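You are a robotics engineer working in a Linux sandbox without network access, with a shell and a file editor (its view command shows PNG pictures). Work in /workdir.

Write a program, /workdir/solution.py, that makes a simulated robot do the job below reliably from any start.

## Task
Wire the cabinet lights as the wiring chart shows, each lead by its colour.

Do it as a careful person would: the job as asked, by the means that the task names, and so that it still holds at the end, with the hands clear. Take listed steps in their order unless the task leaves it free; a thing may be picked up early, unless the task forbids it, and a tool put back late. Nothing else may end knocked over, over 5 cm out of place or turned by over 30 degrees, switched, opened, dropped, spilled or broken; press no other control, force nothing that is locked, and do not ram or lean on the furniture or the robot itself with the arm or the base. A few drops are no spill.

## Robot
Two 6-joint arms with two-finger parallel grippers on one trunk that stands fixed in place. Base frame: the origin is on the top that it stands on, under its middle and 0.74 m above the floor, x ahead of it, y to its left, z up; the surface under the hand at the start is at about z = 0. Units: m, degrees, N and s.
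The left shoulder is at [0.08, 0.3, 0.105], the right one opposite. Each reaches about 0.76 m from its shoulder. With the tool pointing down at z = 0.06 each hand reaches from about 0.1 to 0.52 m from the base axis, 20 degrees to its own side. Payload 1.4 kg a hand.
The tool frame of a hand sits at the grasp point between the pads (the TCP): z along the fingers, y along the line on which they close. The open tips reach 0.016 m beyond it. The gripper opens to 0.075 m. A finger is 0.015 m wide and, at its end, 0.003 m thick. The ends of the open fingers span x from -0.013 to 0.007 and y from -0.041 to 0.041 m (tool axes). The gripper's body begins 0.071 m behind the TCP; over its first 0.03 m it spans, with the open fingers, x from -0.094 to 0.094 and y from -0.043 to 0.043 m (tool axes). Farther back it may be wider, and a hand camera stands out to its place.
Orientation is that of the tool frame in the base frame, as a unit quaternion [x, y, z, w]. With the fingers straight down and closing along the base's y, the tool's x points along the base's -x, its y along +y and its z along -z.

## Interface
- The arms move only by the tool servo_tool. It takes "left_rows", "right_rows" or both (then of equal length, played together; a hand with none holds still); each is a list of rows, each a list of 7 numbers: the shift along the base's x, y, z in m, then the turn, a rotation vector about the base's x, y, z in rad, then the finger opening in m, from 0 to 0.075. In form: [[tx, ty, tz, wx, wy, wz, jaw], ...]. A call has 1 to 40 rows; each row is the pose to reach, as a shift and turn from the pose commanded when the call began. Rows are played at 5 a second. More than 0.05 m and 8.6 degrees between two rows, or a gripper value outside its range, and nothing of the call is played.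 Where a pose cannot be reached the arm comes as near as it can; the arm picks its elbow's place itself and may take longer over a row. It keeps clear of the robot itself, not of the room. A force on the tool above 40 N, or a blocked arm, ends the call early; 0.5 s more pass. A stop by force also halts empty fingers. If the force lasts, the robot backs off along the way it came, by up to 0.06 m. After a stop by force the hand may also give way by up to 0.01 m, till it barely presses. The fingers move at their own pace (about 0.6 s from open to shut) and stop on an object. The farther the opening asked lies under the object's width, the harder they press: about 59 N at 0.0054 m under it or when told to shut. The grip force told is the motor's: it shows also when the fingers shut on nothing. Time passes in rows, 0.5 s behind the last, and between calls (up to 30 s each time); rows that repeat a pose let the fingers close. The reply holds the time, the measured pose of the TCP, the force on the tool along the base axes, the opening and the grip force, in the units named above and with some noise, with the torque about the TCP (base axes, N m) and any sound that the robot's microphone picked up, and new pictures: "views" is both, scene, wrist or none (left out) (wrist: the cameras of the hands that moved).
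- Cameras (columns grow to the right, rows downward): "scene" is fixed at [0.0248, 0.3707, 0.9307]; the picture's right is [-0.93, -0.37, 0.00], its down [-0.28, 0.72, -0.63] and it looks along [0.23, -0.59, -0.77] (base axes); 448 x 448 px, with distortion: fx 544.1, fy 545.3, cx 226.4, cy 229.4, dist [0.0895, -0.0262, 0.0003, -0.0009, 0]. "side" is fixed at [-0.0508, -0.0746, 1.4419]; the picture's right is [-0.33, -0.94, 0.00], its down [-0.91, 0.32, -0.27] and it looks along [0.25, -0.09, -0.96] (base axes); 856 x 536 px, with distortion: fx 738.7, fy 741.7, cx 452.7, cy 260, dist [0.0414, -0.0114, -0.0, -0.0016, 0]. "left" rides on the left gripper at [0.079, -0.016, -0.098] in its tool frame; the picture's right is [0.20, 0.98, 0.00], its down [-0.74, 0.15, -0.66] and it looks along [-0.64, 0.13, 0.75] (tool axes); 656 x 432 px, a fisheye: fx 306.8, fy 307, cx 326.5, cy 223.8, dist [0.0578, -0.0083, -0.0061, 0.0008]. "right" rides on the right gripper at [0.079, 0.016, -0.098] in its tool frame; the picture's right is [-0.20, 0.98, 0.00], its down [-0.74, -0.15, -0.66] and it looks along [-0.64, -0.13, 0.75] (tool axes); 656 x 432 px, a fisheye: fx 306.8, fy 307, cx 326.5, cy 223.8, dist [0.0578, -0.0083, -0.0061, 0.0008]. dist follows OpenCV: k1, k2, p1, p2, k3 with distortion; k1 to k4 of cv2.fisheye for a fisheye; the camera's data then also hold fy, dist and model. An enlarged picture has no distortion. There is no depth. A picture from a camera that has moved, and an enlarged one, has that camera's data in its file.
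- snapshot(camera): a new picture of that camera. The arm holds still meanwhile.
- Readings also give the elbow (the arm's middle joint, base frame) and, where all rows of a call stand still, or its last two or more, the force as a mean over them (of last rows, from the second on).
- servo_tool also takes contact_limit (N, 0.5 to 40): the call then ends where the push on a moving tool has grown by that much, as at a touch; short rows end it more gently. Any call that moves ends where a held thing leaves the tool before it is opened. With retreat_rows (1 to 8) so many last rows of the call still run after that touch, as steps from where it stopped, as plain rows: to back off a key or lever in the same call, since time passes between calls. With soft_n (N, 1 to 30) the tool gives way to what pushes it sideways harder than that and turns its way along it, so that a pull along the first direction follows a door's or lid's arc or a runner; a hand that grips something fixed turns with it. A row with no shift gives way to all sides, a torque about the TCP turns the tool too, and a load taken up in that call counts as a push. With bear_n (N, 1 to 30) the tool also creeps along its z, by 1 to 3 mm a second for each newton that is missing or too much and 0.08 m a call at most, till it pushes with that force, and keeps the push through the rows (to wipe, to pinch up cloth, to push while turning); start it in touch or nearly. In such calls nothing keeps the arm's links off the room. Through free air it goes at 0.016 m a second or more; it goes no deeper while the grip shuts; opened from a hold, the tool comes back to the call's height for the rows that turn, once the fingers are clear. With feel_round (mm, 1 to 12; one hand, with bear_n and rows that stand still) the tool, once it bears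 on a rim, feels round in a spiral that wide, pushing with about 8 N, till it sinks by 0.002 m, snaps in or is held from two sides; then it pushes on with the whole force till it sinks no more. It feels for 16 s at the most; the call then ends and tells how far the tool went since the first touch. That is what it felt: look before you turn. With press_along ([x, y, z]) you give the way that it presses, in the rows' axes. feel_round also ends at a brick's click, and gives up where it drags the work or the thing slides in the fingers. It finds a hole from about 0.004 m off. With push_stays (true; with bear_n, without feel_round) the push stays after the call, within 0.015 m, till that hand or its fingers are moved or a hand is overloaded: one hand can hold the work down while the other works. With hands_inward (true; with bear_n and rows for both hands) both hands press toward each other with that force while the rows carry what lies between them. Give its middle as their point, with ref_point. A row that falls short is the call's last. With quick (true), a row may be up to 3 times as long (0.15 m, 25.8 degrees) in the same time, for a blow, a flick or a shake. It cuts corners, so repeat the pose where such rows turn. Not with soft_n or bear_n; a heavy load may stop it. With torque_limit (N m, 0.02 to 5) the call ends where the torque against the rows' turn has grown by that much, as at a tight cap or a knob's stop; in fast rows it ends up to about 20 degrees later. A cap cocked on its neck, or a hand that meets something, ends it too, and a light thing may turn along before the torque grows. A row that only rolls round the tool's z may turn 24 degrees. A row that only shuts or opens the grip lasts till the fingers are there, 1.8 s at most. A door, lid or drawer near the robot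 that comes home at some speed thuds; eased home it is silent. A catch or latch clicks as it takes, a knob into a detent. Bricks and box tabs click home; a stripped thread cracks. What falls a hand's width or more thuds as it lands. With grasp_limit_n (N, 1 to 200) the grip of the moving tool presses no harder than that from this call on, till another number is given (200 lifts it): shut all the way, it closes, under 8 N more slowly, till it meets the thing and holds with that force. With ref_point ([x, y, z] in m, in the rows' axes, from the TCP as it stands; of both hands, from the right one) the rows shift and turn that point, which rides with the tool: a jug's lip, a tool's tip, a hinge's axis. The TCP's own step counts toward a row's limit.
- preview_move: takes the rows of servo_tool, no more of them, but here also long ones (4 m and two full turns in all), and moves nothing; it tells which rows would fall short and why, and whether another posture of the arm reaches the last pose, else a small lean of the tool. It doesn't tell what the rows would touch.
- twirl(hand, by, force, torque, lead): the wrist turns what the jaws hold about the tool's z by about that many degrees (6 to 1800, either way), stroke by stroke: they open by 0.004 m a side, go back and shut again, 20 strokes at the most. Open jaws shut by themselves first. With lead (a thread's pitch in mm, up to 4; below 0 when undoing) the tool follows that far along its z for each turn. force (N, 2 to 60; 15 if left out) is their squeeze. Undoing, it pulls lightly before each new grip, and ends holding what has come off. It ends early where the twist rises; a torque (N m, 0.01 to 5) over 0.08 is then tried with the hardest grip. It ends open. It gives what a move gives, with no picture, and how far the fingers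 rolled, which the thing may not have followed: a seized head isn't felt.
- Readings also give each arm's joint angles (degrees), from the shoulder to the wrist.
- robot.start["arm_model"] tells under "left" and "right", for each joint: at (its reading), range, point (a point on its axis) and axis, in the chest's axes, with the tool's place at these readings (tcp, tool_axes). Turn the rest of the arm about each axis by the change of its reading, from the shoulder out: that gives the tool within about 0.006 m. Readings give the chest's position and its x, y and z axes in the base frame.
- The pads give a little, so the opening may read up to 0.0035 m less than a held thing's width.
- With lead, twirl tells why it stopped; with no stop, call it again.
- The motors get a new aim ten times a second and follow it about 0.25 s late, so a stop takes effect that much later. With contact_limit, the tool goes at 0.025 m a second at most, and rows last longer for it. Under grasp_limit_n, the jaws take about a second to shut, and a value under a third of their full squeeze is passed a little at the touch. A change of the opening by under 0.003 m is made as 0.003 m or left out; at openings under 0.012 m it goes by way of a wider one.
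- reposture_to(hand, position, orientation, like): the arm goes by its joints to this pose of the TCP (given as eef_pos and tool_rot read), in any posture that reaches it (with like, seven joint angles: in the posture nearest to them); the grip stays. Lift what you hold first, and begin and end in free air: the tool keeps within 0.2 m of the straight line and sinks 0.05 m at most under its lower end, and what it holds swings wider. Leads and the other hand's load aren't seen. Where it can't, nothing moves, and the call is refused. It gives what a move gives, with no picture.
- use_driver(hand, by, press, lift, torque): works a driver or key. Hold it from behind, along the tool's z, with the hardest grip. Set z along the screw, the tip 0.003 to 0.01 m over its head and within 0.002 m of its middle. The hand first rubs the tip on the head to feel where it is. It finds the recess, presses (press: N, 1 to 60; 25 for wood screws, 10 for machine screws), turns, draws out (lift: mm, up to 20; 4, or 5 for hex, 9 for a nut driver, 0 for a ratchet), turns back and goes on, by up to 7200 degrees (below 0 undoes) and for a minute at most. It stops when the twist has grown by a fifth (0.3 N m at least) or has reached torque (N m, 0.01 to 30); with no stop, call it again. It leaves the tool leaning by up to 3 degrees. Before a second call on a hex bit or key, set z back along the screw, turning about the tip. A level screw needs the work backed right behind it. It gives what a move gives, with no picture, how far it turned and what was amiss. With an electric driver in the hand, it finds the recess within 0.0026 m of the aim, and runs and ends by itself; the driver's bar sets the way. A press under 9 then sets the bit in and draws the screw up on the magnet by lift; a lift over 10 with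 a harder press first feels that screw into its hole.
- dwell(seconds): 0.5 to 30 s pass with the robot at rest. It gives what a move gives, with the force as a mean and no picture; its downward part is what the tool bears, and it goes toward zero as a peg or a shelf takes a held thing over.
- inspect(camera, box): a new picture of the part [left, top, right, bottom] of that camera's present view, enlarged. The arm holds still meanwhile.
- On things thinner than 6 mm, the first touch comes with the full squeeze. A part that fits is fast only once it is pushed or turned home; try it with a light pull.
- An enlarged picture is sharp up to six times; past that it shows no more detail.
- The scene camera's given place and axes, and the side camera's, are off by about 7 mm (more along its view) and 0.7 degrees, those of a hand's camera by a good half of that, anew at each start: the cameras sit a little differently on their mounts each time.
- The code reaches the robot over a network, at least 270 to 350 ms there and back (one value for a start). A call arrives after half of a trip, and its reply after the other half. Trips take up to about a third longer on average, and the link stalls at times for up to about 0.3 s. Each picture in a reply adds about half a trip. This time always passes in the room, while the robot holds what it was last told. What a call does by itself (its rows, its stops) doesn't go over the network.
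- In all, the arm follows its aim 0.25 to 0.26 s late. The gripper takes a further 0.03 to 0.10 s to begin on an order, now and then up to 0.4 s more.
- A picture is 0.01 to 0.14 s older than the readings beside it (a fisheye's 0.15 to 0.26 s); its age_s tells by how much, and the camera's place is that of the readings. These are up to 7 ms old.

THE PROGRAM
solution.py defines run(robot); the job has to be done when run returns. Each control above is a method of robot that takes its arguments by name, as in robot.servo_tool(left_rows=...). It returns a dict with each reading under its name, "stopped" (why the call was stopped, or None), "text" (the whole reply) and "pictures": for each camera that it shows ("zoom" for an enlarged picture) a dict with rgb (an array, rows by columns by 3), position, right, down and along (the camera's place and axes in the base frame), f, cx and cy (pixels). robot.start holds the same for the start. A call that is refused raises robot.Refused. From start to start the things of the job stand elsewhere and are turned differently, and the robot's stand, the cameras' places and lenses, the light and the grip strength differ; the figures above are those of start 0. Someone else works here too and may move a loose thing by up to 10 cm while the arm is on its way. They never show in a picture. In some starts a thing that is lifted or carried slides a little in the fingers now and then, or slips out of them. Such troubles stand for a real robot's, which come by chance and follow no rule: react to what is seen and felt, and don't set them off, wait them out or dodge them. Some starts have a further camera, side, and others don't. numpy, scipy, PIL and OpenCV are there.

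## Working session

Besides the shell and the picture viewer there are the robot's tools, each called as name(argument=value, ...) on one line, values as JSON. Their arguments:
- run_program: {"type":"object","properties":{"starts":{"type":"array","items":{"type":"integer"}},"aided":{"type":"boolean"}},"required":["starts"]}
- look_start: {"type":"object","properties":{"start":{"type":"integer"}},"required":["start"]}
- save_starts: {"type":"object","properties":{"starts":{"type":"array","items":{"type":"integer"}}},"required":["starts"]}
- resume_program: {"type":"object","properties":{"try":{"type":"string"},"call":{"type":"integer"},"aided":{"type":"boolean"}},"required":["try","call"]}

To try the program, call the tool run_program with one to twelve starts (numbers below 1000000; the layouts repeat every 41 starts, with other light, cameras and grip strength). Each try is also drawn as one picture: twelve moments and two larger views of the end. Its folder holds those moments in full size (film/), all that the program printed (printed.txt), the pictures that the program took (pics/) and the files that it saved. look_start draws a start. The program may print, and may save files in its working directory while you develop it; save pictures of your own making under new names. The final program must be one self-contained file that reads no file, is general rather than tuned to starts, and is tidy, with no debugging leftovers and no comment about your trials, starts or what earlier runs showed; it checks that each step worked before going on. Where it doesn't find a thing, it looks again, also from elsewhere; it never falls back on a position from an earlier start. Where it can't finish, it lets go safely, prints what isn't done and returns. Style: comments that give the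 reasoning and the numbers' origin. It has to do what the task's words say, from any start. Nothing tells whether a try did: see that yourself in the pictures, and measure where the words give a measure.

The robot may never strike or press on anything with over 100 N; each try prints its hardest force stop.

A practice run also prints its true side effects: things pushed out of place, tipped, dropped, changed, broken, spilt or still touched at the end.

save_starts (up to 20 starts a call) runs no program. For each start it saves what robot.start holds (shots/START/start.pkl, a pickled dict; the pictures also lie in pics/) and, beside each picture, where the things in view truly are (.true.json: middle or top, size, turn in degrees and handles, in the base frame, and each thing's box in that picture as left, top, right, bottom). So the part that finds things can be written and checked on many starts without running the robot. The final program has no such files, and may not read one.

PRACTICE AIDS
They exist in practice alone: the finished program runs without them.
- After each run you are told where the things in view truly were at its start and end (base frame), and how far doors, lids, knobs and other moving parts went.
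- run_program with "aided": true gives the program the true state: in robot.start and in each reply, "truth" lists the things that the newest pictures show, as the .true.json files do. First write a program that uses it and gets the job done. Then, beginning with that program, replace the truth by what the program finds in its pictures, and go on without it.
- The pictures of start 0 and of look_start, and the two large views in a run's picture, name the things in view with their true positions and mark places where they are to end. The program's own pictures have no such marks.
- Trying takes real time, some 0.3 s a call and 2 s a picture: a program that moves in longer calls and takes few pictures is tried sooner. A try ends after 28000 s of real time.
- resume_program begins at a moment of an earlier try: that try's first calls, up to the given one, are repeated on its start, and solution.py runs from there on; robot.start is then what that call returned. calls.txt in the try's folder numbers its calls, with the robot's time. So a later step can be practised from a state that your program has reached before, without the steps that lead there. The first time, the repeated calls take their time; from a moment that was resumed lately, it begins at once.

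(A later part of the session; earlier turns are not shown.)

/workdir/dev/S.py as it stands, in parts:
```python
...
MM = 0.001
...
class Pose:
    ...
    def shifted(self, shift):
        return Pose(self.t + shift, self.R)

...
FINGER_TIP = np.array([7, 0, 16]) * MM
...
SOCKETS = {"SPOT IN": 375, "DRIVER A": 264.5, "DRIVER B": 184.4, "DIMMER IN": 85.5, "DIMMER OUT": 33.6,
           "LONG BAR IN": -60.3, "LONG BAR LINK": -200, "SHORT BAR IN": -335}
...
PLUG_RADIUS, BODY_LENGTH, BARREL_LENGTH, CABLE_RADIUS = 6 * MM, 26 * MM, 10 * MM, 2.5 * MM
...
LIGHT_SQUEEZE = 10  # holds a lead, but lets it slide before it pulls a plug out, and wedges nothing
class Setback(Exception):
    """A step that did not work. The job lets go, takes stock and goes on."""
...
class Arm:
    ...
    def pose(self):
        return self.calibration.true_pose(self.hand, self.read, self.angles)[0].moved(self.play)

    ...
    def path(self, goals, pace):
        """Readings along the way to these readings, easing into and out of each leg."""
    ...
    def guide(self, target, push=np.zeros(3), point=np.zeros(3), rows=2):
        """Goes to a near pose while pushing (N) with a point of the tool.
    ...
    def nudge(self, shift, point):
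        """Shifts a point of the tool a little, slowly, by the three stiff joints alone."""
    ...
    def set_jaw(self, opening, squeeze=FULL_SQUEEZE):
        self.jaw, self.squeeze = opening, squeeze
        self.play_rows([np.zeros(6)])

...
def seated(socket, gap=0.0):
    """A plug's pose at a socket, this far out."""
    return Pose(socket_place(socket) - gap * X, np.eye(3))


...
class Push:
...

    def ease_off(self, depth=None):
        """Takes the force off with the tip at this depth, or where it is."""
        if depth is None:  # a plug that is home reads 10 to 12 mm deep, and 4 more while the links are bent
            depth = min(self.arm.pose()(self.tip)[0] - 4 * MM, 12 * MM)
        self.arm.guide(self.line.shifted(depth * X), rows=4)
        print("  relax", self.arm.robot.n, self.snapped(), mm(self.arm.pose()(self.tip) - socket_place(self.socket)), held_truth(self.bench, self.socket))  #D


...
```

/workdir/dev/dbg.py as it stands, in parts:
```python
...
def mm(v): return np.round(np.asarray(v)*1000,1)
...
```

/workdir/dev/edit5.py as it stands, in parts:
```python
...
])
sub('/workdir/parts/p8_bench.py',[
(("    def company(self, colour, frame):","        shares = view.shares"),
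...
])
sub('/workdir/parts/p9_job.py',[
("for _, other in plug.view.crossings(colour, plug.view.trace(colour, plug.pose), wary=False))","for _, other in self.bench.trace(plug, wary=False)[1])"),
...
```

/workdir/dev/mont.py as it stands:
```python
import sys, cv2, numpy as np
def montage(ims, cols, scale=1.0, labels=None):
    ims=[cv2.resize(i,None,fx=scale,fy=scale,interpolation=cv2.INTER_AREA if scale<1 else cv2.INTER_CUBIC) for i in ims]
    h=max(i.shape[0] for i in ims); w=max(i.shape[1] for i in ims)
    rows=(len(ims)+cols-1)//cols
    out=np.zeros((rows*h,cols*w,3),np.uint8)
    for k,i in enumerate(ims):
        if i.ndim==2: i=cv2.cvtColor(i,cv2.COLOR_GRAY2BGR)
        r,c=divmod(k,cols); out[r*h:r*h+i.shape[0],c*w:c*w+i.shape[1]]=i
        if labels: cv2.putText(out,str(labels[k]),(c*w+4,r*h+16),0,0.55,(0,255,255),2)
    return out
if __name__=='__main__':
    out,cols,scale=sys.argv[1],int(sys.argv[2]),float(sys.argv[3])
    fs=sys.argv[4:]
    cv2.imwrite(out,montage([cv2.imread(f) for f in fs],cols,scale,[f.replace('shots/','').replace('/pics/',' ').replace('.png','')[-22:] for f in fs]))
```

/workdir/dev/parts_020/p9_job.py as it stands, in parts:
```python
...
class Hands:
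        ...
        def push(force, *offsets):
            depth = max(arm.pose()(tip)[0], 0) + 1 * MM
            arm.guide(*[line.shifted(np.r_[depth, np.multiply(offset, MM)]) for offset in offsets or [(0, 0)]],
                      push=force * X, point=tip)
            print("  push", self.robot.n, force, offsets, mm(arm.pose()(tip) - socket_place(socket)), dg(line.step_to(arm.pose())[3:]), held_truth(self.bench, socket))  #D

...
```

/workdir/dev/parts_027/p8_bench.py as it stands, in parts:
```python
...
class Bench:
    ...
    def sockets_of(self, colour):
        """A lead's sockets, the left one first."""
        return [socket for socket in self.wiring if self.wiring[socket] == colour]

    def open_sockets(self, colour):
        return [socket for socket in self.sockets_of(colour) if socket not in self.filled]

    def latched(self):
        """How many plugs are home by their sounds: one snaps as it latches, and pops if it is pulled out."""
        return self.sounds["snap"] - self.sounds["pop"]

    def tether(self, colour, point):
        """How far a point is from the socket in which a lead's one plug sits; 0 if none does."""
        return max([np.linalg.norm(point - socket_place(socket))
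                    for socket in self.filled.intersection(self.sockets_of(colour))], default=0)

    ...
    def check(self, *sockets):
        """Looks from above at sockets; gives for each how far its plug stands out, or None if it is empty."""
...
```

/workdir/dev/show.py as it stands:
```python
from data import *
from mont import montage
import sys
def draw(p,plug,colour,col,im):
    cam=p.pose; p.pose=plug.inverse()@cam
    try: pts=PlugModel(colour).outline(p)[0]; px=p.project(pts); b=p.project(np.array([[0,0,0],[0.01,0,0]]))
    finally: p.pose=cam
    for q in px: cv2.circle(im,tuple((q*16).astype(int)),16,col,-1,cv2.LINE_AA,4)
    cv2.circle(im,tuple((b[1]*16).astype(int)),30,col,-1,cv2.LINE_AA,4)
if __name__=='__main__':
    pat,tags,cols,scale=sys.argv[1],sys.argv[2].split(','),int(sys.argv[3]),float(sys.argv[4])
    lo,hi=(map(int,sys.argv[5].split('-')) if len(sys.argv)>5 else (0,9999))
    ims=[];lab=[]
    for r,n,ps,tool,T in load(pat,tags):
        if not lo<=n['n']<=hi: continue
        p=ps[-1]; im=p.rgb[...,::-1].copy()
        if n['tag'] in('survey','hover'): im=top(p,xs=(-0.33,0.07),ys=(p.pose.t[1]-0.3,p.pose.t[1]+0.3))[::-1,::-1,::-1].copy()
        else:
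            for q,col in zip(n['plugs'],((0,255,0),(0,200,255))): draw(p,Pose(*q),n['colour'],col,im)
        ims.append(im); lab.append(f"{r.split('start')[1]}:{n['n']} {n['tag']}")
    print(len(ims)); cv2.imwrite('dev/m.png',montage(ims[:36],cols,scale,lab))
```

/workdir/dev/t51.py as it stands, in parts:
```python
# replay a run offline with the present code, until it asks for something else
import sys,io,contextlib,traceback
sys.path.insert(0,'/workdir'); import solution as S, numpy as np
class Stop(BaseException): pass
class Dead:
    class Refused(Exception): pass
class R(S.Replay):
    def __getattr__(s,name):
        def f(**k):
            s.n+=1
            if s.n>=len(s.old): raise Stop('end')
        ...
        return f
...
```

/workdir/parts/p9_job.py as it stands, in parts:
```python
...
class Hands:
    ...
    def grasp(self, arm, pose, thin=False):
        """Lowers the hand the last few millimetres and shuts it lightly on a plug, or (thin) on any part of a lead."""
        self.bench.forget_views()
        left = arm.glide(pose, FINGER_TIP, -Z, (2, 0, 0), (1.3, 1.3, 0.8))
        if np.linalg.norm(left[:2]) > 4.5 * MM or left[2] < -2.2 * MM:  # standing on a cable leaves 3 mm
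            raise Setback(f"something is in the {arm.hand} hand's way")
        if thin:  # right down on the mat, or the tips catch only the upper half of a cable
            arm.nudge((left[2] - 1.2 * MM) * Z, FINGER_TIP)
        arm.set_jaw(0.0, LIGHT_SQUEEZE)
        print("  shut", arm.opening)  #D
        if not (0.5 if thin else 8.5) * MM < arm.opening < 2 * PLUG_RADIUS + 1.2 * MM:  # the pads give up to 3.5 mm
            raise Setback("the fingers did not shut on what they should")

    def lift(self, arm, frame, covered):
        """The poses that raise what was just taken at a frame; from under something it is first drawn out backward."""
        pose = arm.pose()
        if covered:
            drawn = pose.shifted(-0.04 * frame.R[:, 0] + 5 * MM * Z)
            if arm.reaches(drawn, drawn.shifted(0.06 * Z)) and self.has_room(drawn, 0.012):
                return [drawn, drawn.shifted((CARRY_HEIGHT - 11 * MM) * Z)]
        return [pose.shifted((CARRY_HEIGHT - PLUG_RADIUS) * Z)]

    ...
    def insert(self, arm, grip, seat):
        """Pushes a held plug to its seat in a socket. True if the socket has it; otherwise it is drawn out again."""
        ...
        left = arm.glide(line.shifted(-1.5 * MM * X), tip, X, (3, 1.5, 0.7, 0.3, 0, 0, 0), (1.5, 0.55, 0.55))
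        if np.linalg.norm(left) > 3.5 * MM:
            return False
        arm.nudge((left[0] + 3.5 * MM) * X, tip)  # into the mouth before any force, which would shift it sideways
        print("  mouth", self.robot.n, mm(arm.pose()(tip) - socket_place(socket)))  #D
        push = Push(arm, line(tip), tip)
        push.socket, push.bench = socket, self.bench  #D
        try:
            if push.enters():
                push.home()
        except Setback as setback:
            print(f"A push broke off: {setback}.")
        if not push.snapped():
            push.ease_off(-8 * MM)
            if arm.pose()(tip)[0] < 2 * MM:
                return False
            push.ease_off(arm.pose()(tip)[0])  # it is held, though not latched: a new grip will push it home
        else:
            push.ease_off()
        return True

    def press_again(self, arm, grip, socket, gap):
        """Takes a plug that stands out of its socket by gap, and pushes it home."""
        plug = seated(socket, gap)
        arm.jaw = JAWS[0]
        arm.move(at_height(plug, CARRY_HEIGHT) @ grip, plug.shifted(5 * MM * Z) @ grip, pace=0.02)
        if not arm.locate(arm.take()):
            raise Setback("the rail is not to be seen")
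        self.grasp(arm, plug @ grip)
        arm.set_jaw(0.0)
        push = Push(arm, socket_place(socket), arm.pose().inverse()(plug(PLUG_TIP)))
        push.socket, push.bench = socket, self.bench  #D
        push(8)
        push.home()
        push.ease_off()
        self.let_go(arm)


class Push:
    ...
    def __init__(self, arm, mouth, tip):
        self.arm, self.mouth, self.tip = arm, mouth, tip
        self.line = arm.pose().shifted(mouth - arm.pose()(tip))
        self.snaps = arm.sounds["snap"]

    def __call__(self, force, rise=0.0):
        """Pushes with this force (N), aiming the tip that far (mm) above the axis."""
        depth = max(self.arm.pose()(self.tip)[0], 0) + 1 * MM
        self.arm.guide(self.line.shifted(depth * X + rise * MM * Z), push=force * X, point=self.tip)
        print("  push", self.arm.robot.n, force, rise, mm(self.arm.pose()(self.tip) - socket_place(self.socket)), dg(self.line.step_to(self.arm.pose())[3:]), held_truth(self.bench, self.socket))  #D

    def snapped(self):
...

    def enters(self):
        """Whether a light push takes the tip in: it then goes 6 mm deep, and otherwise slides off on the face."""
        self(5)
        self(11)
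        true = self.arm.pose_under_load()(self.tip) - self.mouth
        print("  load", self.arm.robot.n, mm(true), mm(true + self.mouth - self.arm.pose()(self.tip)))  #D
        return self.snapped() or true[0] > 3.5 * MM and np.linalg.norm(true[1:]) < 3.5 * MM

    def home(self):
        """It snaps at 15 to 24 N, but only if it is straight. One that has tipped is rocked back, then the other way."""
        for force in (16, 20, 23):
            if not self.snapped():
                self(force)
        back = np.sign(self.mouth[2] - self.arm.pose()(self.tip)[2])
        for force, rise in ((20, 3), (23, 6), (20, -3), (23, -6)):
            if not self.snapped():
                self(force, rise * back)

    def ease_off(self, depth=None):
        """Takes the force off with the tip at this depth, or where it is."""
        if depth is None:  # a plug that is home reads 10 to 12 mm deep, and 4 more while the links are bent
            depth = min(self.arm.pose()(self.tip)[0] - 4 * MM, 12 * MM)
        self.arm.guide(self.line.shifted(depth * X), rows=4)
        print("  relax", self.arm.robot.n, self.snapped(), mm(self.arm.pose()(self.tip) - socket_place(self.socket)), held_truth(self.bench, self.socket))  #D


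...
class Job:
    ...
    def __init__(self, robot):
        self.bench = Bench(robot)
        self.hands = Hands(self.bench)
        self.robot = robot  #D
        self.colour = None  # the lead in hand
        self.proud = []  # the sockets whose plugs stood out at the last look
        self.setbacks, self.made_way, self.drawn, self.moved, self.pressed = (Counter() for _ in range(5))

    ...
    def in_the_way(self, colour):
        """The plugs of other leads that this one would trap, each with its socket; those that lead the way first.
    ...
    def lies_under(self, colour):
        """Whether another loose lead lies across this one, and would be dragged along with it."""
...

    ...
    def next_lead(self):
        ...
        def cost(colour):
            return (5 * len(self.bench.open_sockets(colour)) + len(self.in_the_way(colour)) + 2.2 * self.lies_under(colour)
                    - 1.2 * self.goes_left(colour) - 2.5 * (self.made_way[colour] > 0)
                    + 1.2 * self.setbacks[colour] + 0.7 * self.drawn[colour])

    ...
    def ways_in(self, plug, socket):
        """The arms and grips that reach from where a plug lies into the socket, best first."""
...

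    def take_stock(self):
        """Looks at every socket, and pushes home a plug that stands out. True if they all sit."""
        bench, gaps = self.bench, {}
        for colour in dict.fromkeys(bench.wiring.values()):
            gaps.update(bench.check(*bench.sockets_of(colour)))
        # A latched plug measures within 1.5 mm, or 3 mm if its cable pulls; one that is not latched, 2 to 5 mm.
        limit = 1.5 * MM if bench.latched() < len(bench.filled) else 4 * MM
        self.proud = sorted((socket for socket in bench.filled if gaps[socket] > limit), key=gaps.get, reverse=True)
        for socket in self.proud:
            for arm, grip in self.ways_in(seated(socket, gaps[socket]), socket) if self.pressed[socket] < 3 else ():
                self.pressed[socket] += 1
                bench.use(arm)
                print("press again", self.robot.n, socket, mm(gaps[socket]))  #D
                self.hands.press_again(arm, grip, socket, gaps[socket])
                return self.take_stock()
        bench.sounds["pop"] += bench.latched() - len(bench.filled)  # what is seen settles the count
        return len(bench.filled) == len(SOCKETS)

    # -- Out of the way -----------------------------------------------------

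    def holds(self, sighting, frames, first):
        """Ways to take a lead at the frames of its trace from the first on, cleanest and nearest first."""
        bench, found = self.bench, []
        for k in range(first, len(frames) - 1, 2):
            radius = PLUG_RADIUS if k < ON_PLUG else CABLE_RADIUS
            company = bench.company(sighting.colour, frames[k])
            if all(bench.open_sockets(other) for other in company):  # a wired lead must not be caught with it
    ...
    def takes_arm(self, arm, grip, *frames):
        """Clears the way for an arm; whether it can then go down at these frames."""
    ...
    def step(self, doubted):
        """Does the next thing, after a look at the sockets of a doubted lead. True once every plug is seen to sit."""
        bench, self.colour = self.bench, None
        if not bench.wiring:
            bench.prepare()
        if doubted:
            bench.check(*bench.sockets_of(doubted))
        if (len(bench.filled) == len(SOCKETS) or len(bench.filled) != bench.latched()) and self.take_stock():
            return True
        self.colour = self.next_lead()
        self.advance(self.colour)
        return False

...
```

View /workdir/dev/m.png

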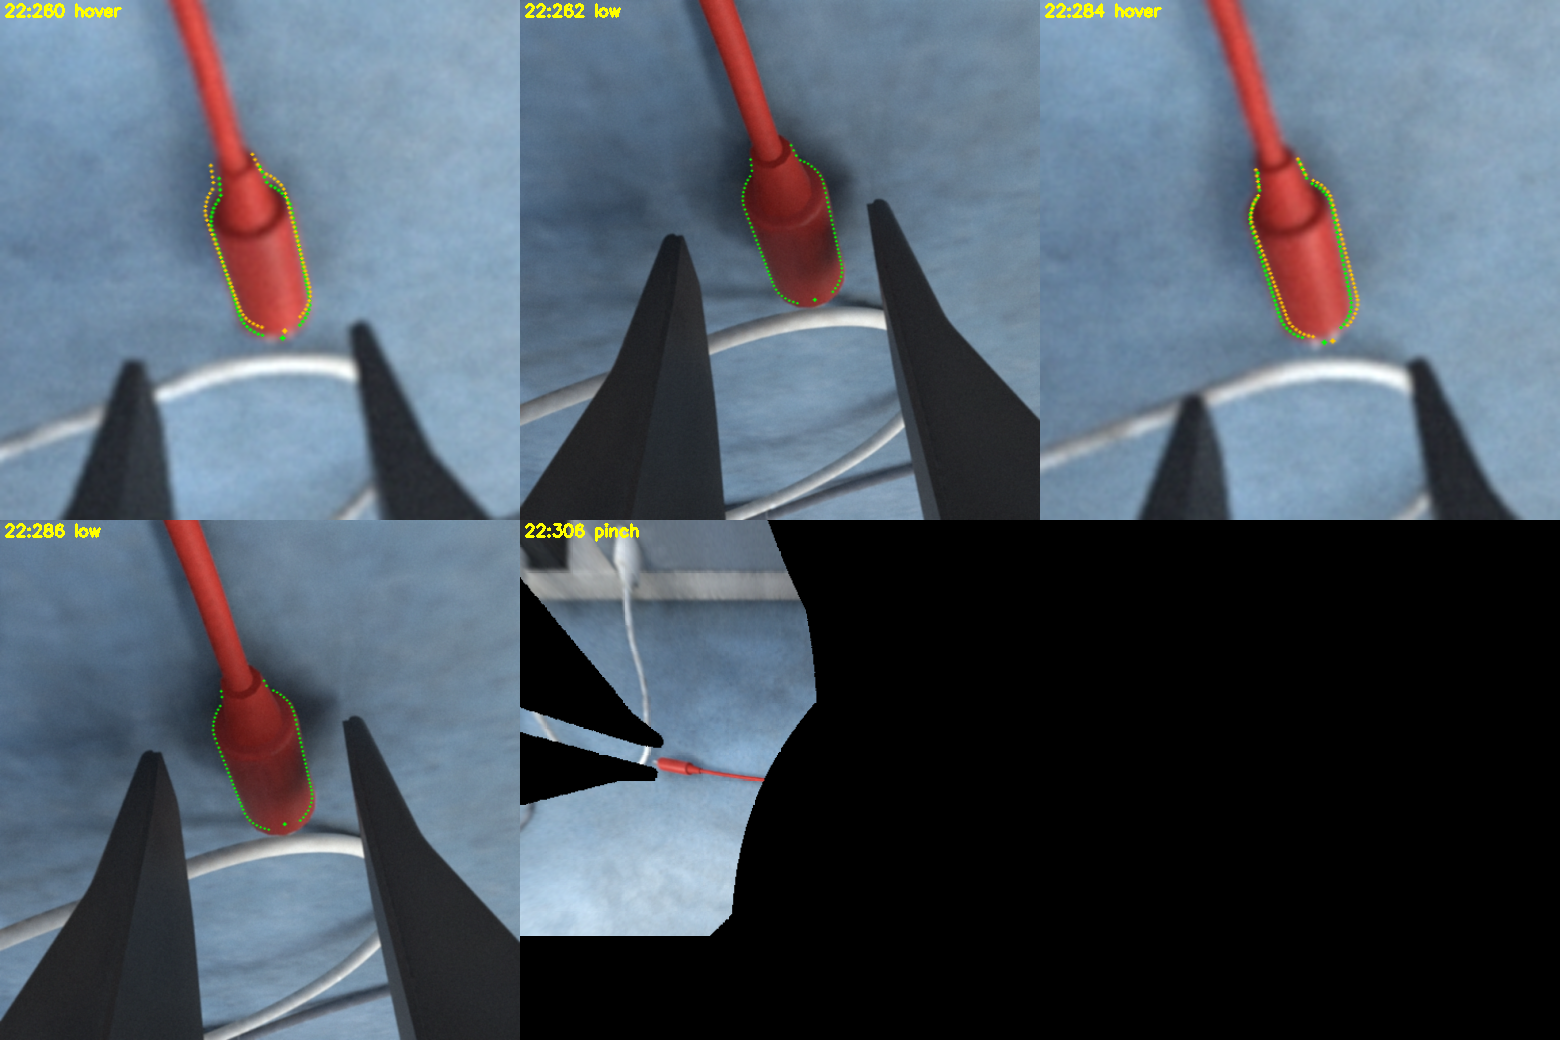

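```bash
cd /workdir; python dev/t32.py 4 400 028_start20:0-262:survey,check:wide 2>&1 | tail -1; grep -E "^(plugs|aside|plug in|draw|  costs|  crossed)" runs/028_start20/out.txt | cut -c1-170 | head -40; cat dev/t32.py
```

```text
30
  costs [('black', 2, False, 12.0), ('grey', 1, True, 12.0), ('red', 1, False, 11.0), ('white', 2, False, 10.8)]
plugs 31 white [(1.0, -154.0, -128.0, 3), (0.99, -149.0, -228.0, 3)]
aside 38 grey white [-40.4  23.6] hold 2 0.028 right -0.0 to 0 [-187.    63.6] -0.0 False
  costs [('black', 1, False, 11.0), ('grey', 1, False, 9.8), ('red', 1, False, 11.0), ('white', 1, False, 7.3)]
plugs 50 white [(1.0, -147.0, -229.0, 3), (1.0, -154.0, -129.0, 3)]
aside 54 red white [-139.4  -68.7] hold 2 0.028 right -0.0 to 0 [ -97. -100.] -0.0 False
  costs [('black', 1, False, 11.0), ('grey', 1, False, 9.8), ('red', 1, True, 13.2), ('white', 0, False, 6.3)]
plugs 67 white [(0.99, -147.0, -228.0, 3), (0.94, -155.0, -128.0, 6)]
plug in 71 white [-155.1 -127.6] DIMMER OUT left 22.0 0.028 False
  costs [('black', 1, False, 11.0), ('grey', 1, False, 9.8), ('red', 1, False, 11.0), ('white', 0, False, 1.3)]
plugs 166 white [(1.0, -156.0, -231.0, -78)]
plug in 169 white [-156.3 -230.8] LONG BAR IN right 22.0 0.028 False
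  costs [('black', 1, False, 11.0), ('grey', 1, False, 9.8), ('red', 0, False, 10.0)]
plugs 203 grey [(0.97, -174.0, 101.0, 15), (0.95, -90.0, 140.0, 39)]
aside 208 black grey [-65.1 280.1] hold 2 0.028 left -0.0 to 0 [-187.   284.4] -0.0 False
  costs [('black', 1, False, 11.0), ('grey', 0, False, 6.3), ('red', 0, True, 12.2)]
plugs 221 grey [(0.96, -174.0, 101.0, 15), (0.97, -91.0, 139.0, 39)]
plug in 224 grey [-90.9 139.2] SPOT IN left 22.0 0.028 False
  costs [('black', 0, False, 10.0), ('grey', 0, False, 1.3), ('red', 0, True, 12.2)]
plugs 258 grey [(0.81, -165.0, 290.0, 54)]
  crossed black [(4, 'grey'), (5, 'grey'), (6, 'grey')] 48 False
draw 265 black [-160.6  308.1] crossed 6 hold 17 0.028 left to [-251.6  191.9] 0.0
  costs [('black', 1, True, 13.9), ('grey', 1, True, 5.7), ('red', 0, True, 12.2)]
plugs 277 grey [(0.85, -207.0, 261.0, 96)]
aside 281 red grey [-81.5 274. ] hold 6 0.028 left -0.0 to 0 [-67. 140.] -0.0 False
  costs [('black', 1, True, 13.9), ('grey', 0, True, 3.5), ('red', 0, True, 12.2)]
plugs 293 grey [(0.99, -249.0, 177.0, 156)]
aside 294 grey None [-248.9  177. ] hold 4 0.028 left 180.0 to 24 [-131.6  267. ] -50.0 False
  costs [('black', 1, False, 11.7), ('grey', 0, False, 2.5), ('red', 0, True, 12.2)]
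plugs 309 grey [(0.99, -184.0, 276.0, -141)]
aside 310 grey None [-183.8  276.4] hold 2 0.028 left 180.0 to 2 [-101.6  314.5] -50.0 False
  costs [('black', 0, False, 10.7), ('grey', 0, False, 2.5), ('red', 0, True, 12.2)]
plugs 323 grey [(0.99, -141.0, 342.0, -153)]
aside 327 red grey [-78.7 245.3] hold 4 0.028 left -0.0 to 0 [-67. 140.] -0.0 False
  costs [('black', 1, False, 11.7), ('grey', 0, False, 2.5), ('red', 0, True, 12.2)]
plugs 340 grey [(0.99, -142.0, 344.0, -156)]
aside 341 grey None [-141.9  343.7] hold 2 0.028 left 180.0 to 12 [-76.6 317.1] 75.0 False
  costs [('black', 1, False, 11.7), ('grey', 0, False, 2.5), ('red', 0, False, 10.0)]
plugs 353 grey [(0.78, -71.0, 335.0, 84)]
plug in 356 grey [-70.9 335.3] DRIVER A left 22.0 0.028 False
from data import *
from mont import montage
from show import draw
import sys
# python dev/t32.py cols size run:lo-hi ...   every picture of the notes in these ranges
cols,size=int(sys.argv[1]),int(sys.argv[2]); ims=[];lab=[]
for a in sys.argv[3:]:
    run,rng=a.split(':')[:2]; tags=a.split(':')[2].split(',') if a.count(':')>1 else ['hover','low','held','near','check','survey','pinch']
    lo,hi=map(int,rng.split('-'))
    for r,n,ps,tool,T in load(run,tags):
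        if not lo<=n['n']<=hi: continue
        p=ps[0 if 'wide' in tags else -1]; im=p.rgb[...,::-1].copy()
        if p.fisheye and n['tag']=='hover':
            c=p.project(Pose(*n['plugs'][0])(PLUG_MIDDLE)); x0,y0=np.clip(c-80,0,[656-160,432-160]).astype(int)
            im=cv2.resize(im[y0:y0+160,x0:x0+160],None,fx=3,fy=3,interpolation=cv2.INTER_CUBIC); p.centre=(p.centre-[x0,y0]+0.5)*3-0.5; p.f=p.f*3; p.usable=cv2.resize(p.usable[y0:y0+160,x0:x0+160],None,fx=3,fy=3,interpolation=0)
        if n['tag'] in('survey','pinch') or (n['tag']=='check' and 'wide' in sys.argv[0:1]+tags): im=top(p,xs=(-0.33,0.07),ys=(p.pose.t[1]-0.25,p.pose.t[1]+0.25))[::-1,::-1,::-1].copy()
        else:
            for q,col in zip(n['plugs'],((0,255,0),(0,200,255))): draw(p,Pose(*q),n['colour'] if n['colour'] else 'red',col,im)
        s=size/max(im.shape[:2]); im=cv2.resize(im,None,fx=s,fy=s,interpolation=cv2.INTER_AREA)
        c=np.zeros((size,size,3),np.uint8); c[:im.shape[0],:im.shape[1]]=im[:size,:size]
        ims.append(c); lab.append(f"{r.split('start')[1]}:{n['n']} {n['tag']}")
print(len(ims)); cv2.imwrite('dev/m.png',montage(ims[:30],cols,1,lab))
```

View /workdir/runs/028_start20/film.png

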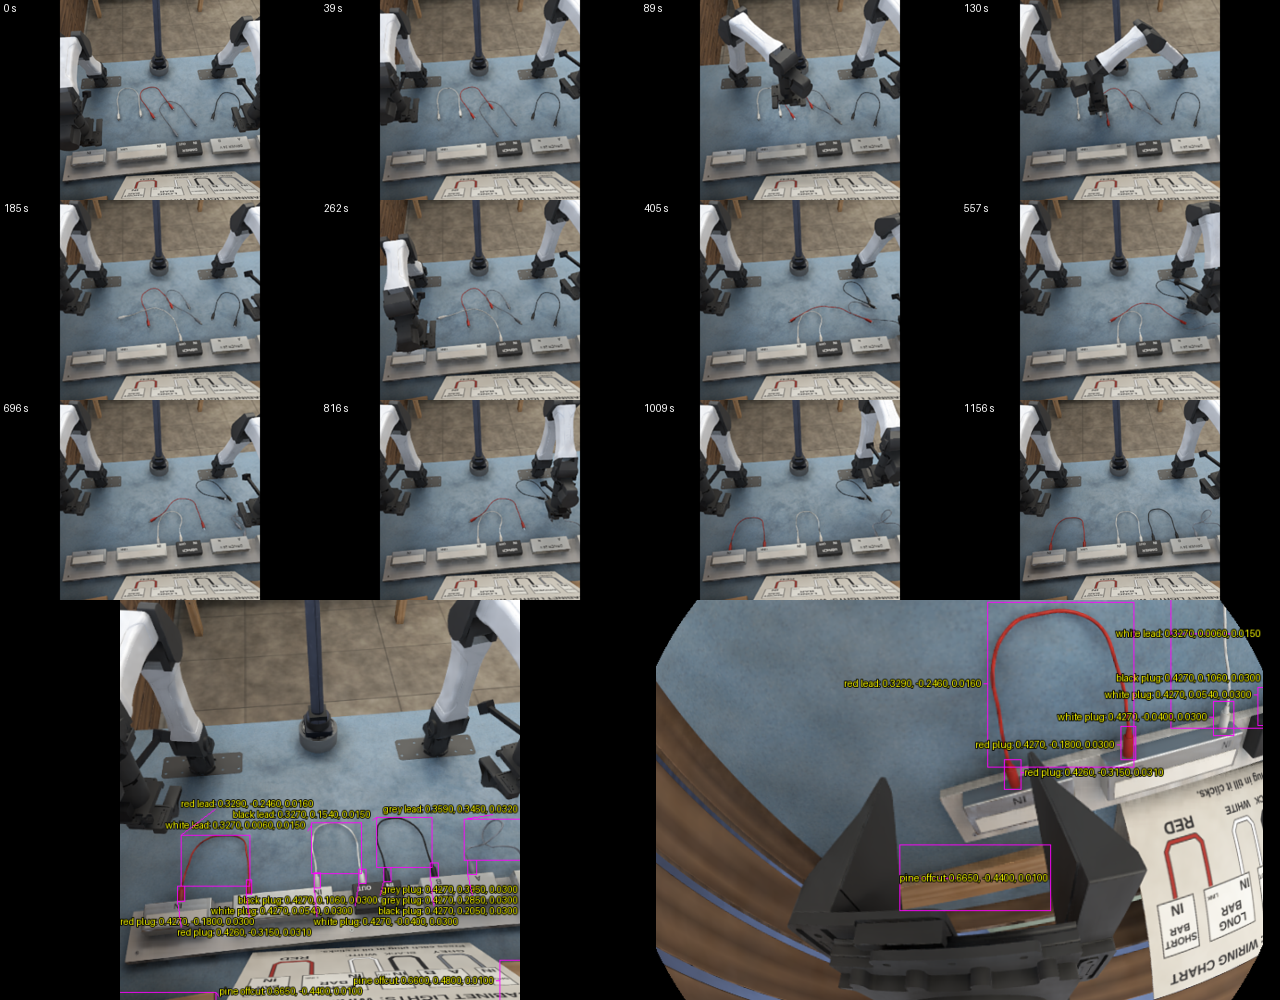

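```bash
cd /workdir; grep -h "  check" runs/02[678]*/out.txt | python -c "
import sys,re,numpy as np
x=[float(re.search(r'\[\s*(\S+)',l)[1]) for l in sys.stdin if 'T(' in l and float(l.split('[')[0].split()[-1])>0.35]
print(np.histogram(x,np.arange(-4,4,0.5)))"; cat > /tmp/e2.py <<'E'
import sys; sys.path.insert(0,'dev'); from sub import sub
sub('parts/p9_job.py',[
(("        arm.set_jaw(0.0, LIGHT_SQUEEZE)\n","    def lift("),'''        arm.set_jaw(0.0, LIGHT_SQUEEZE)
        widest, floor = 2 * PLUG_RADIUS + 1.2 * MM, arm.pose()(FINGER_TIP)[2]
        for _ in range(5):  # where the mat is higher than reckoned, the tips stick on it until they are eased off
            if arm.opening > widest and arm.pose()(FINGER_TIP)[2] < floor + 1.5 * MM:
                arm.nudge(1.5 * MM * Z, FINGER_TIP)
                print("  eased", arm.opening, mm(arm.pose()(FINGER_TIP)[2] - floor))  #D
        print("  shut", arm.opening)  #D
        if not (0.5 if thin else 8.5) * MM < arm.opening < widest:  # the pads give up to 3.5 mm
            raise Setback("the fingers did not shut on what they should")

'''),
("""        push(8)
        push.home()
""","""        if push.enters():
            push.home()
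"""),
("""        self.snaps = arm.sounds["snap"]

""","""        self.snaps = arm.sounds["snap"]
        self.bend = 0.0  # how far the links give to the side under the push, m a newton

"""),
("""        self.arm.guide(self.line.shifted(depth * X + rise * MM * Z), push=force * X, point=self.tip)
""","""        # The links' bending lifts the hand; bearing down with a quarter of the push keeps the plug level.
        self.arm.guide(self.line.shifted([depth, -self.bend * force, rise * MM]), force * (X - 0.25 * Z), self.tip)
"""),
("""        print("  load", self.arm.robot.n""","""        self.bend = (true + self.mouth - self.arm.pose()(self.tip))[1] / 11
        print("  load", self.arm.robot.n"""),
(("        \"\"\"It snaps at 15 to 24 N","    def ease_off"),'''        """It snaps at 17 to 26 N, but only if it is straight. One that has tipped is rocked back, then the other way."""
        for force in (19, 24, 28):
            if not self.snapped():
                self(force)
        back = np.sign(self.mouth[2] + 1 * MM - self.arm.pose()(self.tip)[2])  # a level plug reads 1 mm high
        for force, rise in ((24, 3), (28, 5), (24, -3), (28, -5)):
            if not self.snapped():
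                self(force, rise * back)

'''),
(("    def take_stock(self):","    # -- Out of the way"),'''    def take_stock(self):
        """Looks at every socket, and pushes home a plug that stands out. True if none is empty."""
        bench, gaps = self.bench, {}
        for colour in dict.fromkeys(bench.wiring.values()):
            gaps.update(bench.check(*bench.sockets_of(colour)))
        bench.sounds["pop"] += max(-bench.unlatched(), 0)  # a plug that is gone has come out, heard or not
        # A plug that has not latched may stand out by only 3 mm, and the pictures are good to 1.5 mm.
        # So the sounds tell how many there are, and the pictures which they may be.
        ranked = sorted(bench.filled, key=gaps.get, reverse=True)
        limit = min([4 * MM] + [gaps[socket] - 1 * MM for socket in ranked[:bench.unlatched()]])
        self.proud = [socket for socket in ranked if gaps[socket] > limit]
        for socket in sorted(self.proud, key=self.pressed.__getitem__):
            plug, tries = seated(socket, max(gaps[socket], 3 * MM)), self.pressed[socket]
            ways = list(self.ways_in(plug, socket)) if tries < 3 else []
            for arm, grip in ways[tries:] + ways[:tries]:  # each time in another way
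                if self.takes_arm(arm, grip, plug):
                    self.pressed[socket] += 1
                    print("press again", self.robot.n, socket, mm(gaps[socket]), arm.hand)  #D
                    self.hands.press_again(arm, grip, socket, plug)
                    return self.take_stock()
        self.unlatched = bench.unlatched()
        return len(bench.filled) == len(SOCKETS)

'''),
("""    def press_again(self, arm, grip, socket, gap):
        \"\"\"Takes a plug that stands out of its socket by gap, and pushes it home.\"\"\"
        plug = seated(socket, gap)
""","""    def press_again(self, arm, grip, socket, plug):
        \"\"\"Takes a plug that stands out of its socket, and pushes it home.\"\"\"
"""),
("""        self.proud = []  # the sockets whose plugs stood out at the last look
""","""        self.proud, self.unlatched = [], 0  # at the last look: the sockets whose plugs stood out, the snaps missing
"""),
("len(bench.filled) != bench.latched()) and","bench.unlatched() != self.unlatched) and"),
("""            return (5 * len(self.bench.open_sockets(colour)) + len(self.in_the_way(colour)) + 2.2 * self.lies_under(colour)
""","""            return (5 * len(self.bench.open_sockets(colour)) + 2.2 * self.lies_under(colour)
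                    + sum(1 + self.lies_under(plug.colour) for plug, _ in self.in_the_way(colour))
"""),
])
sub('parts/p8_bench.py',[
(("    def latched(self):","    def tether"),'''    def unlatched(self):
        """How many of the plugs in sockets are not home, by the sounds: one snaps as it latches and pops if pulled out."""
        return len(self.filled) - self.sounds["snap"] + self.sounds["pop"]

''')])
E
python /tmp/e2.py; grep -n "latched" parts/*.py | cut -c1-170; sed -n '/    def insert/,/^class Push/p' parts/p9_job.py | grep -v "#D"
```

```text
(array([  0,   0,   0,   0,   1,  20,   1,  12,  60, 101,  76,  96,  31,
         2,   1]), array([-4. , -3.5, -3. , -2.5, -2. , -1.5, -1. , -0.5,  0. ,  0.5,  1. ,
        1.5,  2. ,  2.5,  3. ,  3.5]))
parts/p8_bench.py:152:    def unlatched(self):
parts/p9_job.py:183:            push.ease_off(arm.pose()(tip)[0])  # it is held, though not latched: a new grip will push it home
parts/p9_job.py:264:        self.proud, self.unlatched = [], 0  # at the last look: the sockets whose plugs stood out, the snaps missing
parts/p9_job.py:419:        bench.sounds["pop"] += max(-bench.unlatched(), 0)  # a plug that is gone has come out, heard or not
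parts/p9_job.py:420:        # A plug that has not latched may stand out by only 3 mm, and the pictures are good to 1.5 mm.
parts/p9_job.py:423:        limit = min([4 * MM] + [gaps[socket] - 1 * MM for socket in ranked[:bench.unlatched()]])
parts/p9_job.py:434:        self.unlatched = bench.unlatched()
parts/p9_job.py:571:        if (len(bench.filled) == len(SOCKETS) or bench.unlatched() != self.unlatched) and self.take_stock():
    def insert(self, arm, grip, seat):
        """Pushes a held plug to its seat in a socket. True if the socket has it; otherwise it is drawn out again."""
        tip = grip.inverse()(PLUG_TIP)
        line = seat.shifted(-BARREL_LENGTH * X) @ grip  # the hand with the tip at the unit's face
        arm.move(line.shifted(-8 * MM * X), pace=0.015)
        pictures = [arm.take(), arm.take(tip, 220)]
        if not arm.locate(*pictures):
            raise Setback("the rail is not to be seen")
        # The socket's mouth takes a tip that is up to 1.5 mm off.
        left = arm.glide(line.shifted(-1.5 * MM * X), tip, X, (3, 1.5, 0.7, 0.3, 0, 0, 0), (1.5, 0.55, 0.55))
        if np.linalg.norm(left) > 3.5 * MM:
            return False
        arm.nudge((left[0] + 3.5 * MM) * X, tip)  # into the mouth before any force, which would shift it sideways
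        push = Push(arm, line(tip), tip)
        try:
            if push.enters():
                push.home()
        except Setback as setback:
            print(f"A push broke off: {setback}.")
        if not push.snapped():
            push.ease_off(-8 * MM)
            if arm.pose()(tip)[0] < 2 * MM:
                return False
            push.ease_off(arm.pose()(tip)[0])  # it is held, though not latched: a new grip will push it home
        else:
            push.ease_off()
        return True

    def press_again(self, arm, grip, socket, plug):
        """Takes a plug that stands out of its socket, and pushes it home."""
        arm.jaw = JAWS[0]
        arm.move(at_height(plug, CARRY_HEIGHT) @ grip, plug.shifted(5 * MM * Z) @ grip, pace=0.02)
        if not arm.locate(arm.take()):
            raise Setback("the rail is not to be seen")
        self.grasp(arm, plug @ grip)
        arm.set_jaw(0.0)
        push = Push(arm, socket_place(socket), arm.pose().inverse()(plug(PLUG_TIP)))
        if push.enters():
            push.home()
        push.ease_off()
        self.let_go(arm)


class Push:
```

```bash
cd /workdir; cat > /tmp/e3.py <<'E'
import sys; sys.path.insert(0,'dev'); from sub import sub
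sub('parts/p9_job.py',[
(("        try:\n            if push.enters():","    def press_again"),'''        if push.snaps_home():
            push.ease_off()
            return True
        push.ease_off(-8 * MM)
        depth = arm.pose()(tip)[0]
        if depth > 2 * MM:  # the socket holds it, though it has not latched: a new grip will push it home
            push.ease_off(depth)
        return depth > 2 * MM

'''),
("""        if push.enters():
            push.home()
        push.ease_off()
""","""        push.snaps_home()
        push.ease_off()
"""),
("""    def ease_off(self, depth=None):""","""    def snaps_home(self):
        try:
            if self.enters():
                self.home()
        except Setback as setback:
            print(f"A push broke off: {setback}.")
        return self.snapped()

    def ease_off(self, depth=None):"""),
])
E
python /tmp/e3.py; bash dev/build.sh dev/full.py; python dev/names.py dev/S.py | grep -v "mm in\|dg in\|note in\|held_truth in"; python dev/t51.py 028_start23 028_start20 2>&1 | tail -12 | cut -c1-200
```

```text
unused local pixels in pixel_motion
unused local angles in lathe
unused local hull in outline
unused local outside in outline
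unused local inside in outline
unused local d in genexpr
unused local edge in crossings
unused local step in nudge
unused local plug in trace
unused local shares in company
unused local limit in take_stock
unused local radius in holds
unused globals ['Job']
unused methods/attrs ['__call__', '__init__', '__matmul__', 'run']
unknown attrs []
028_start23 diverged at 73: servo_tool vs servo_tool
    aside 36 black grey [-84.3 286.1] hold 2 0.028 left -0.0 to 0 [-187.   284.4] -0.0 False
      costs [('black', 2, False, 12.0), ('grey', 0, False, 6.3), ('red', 2, False, 12.0), ('white', 2, False, 10.8)]
    plugs 50 grey [(0.96, -62.0, -7.0, -27), (0.87, -15.0, 83.0, -27)]
    plug in 53 grey [-14.7  83.4] SPOT IN left 22.0 0.028 True
028_start20 diverged at 32: preview_move vs preview_move
      costs [('black', 2, False, 14.0), ('grey', 1, True, 12.0), ('red', 1, False, 11.0), ('white', 2, False, 11.8)]
    plugs 31 red [(1.0, -179.0, 18.0, 27), (1.0, -138.0, -69.0, 24)]
```

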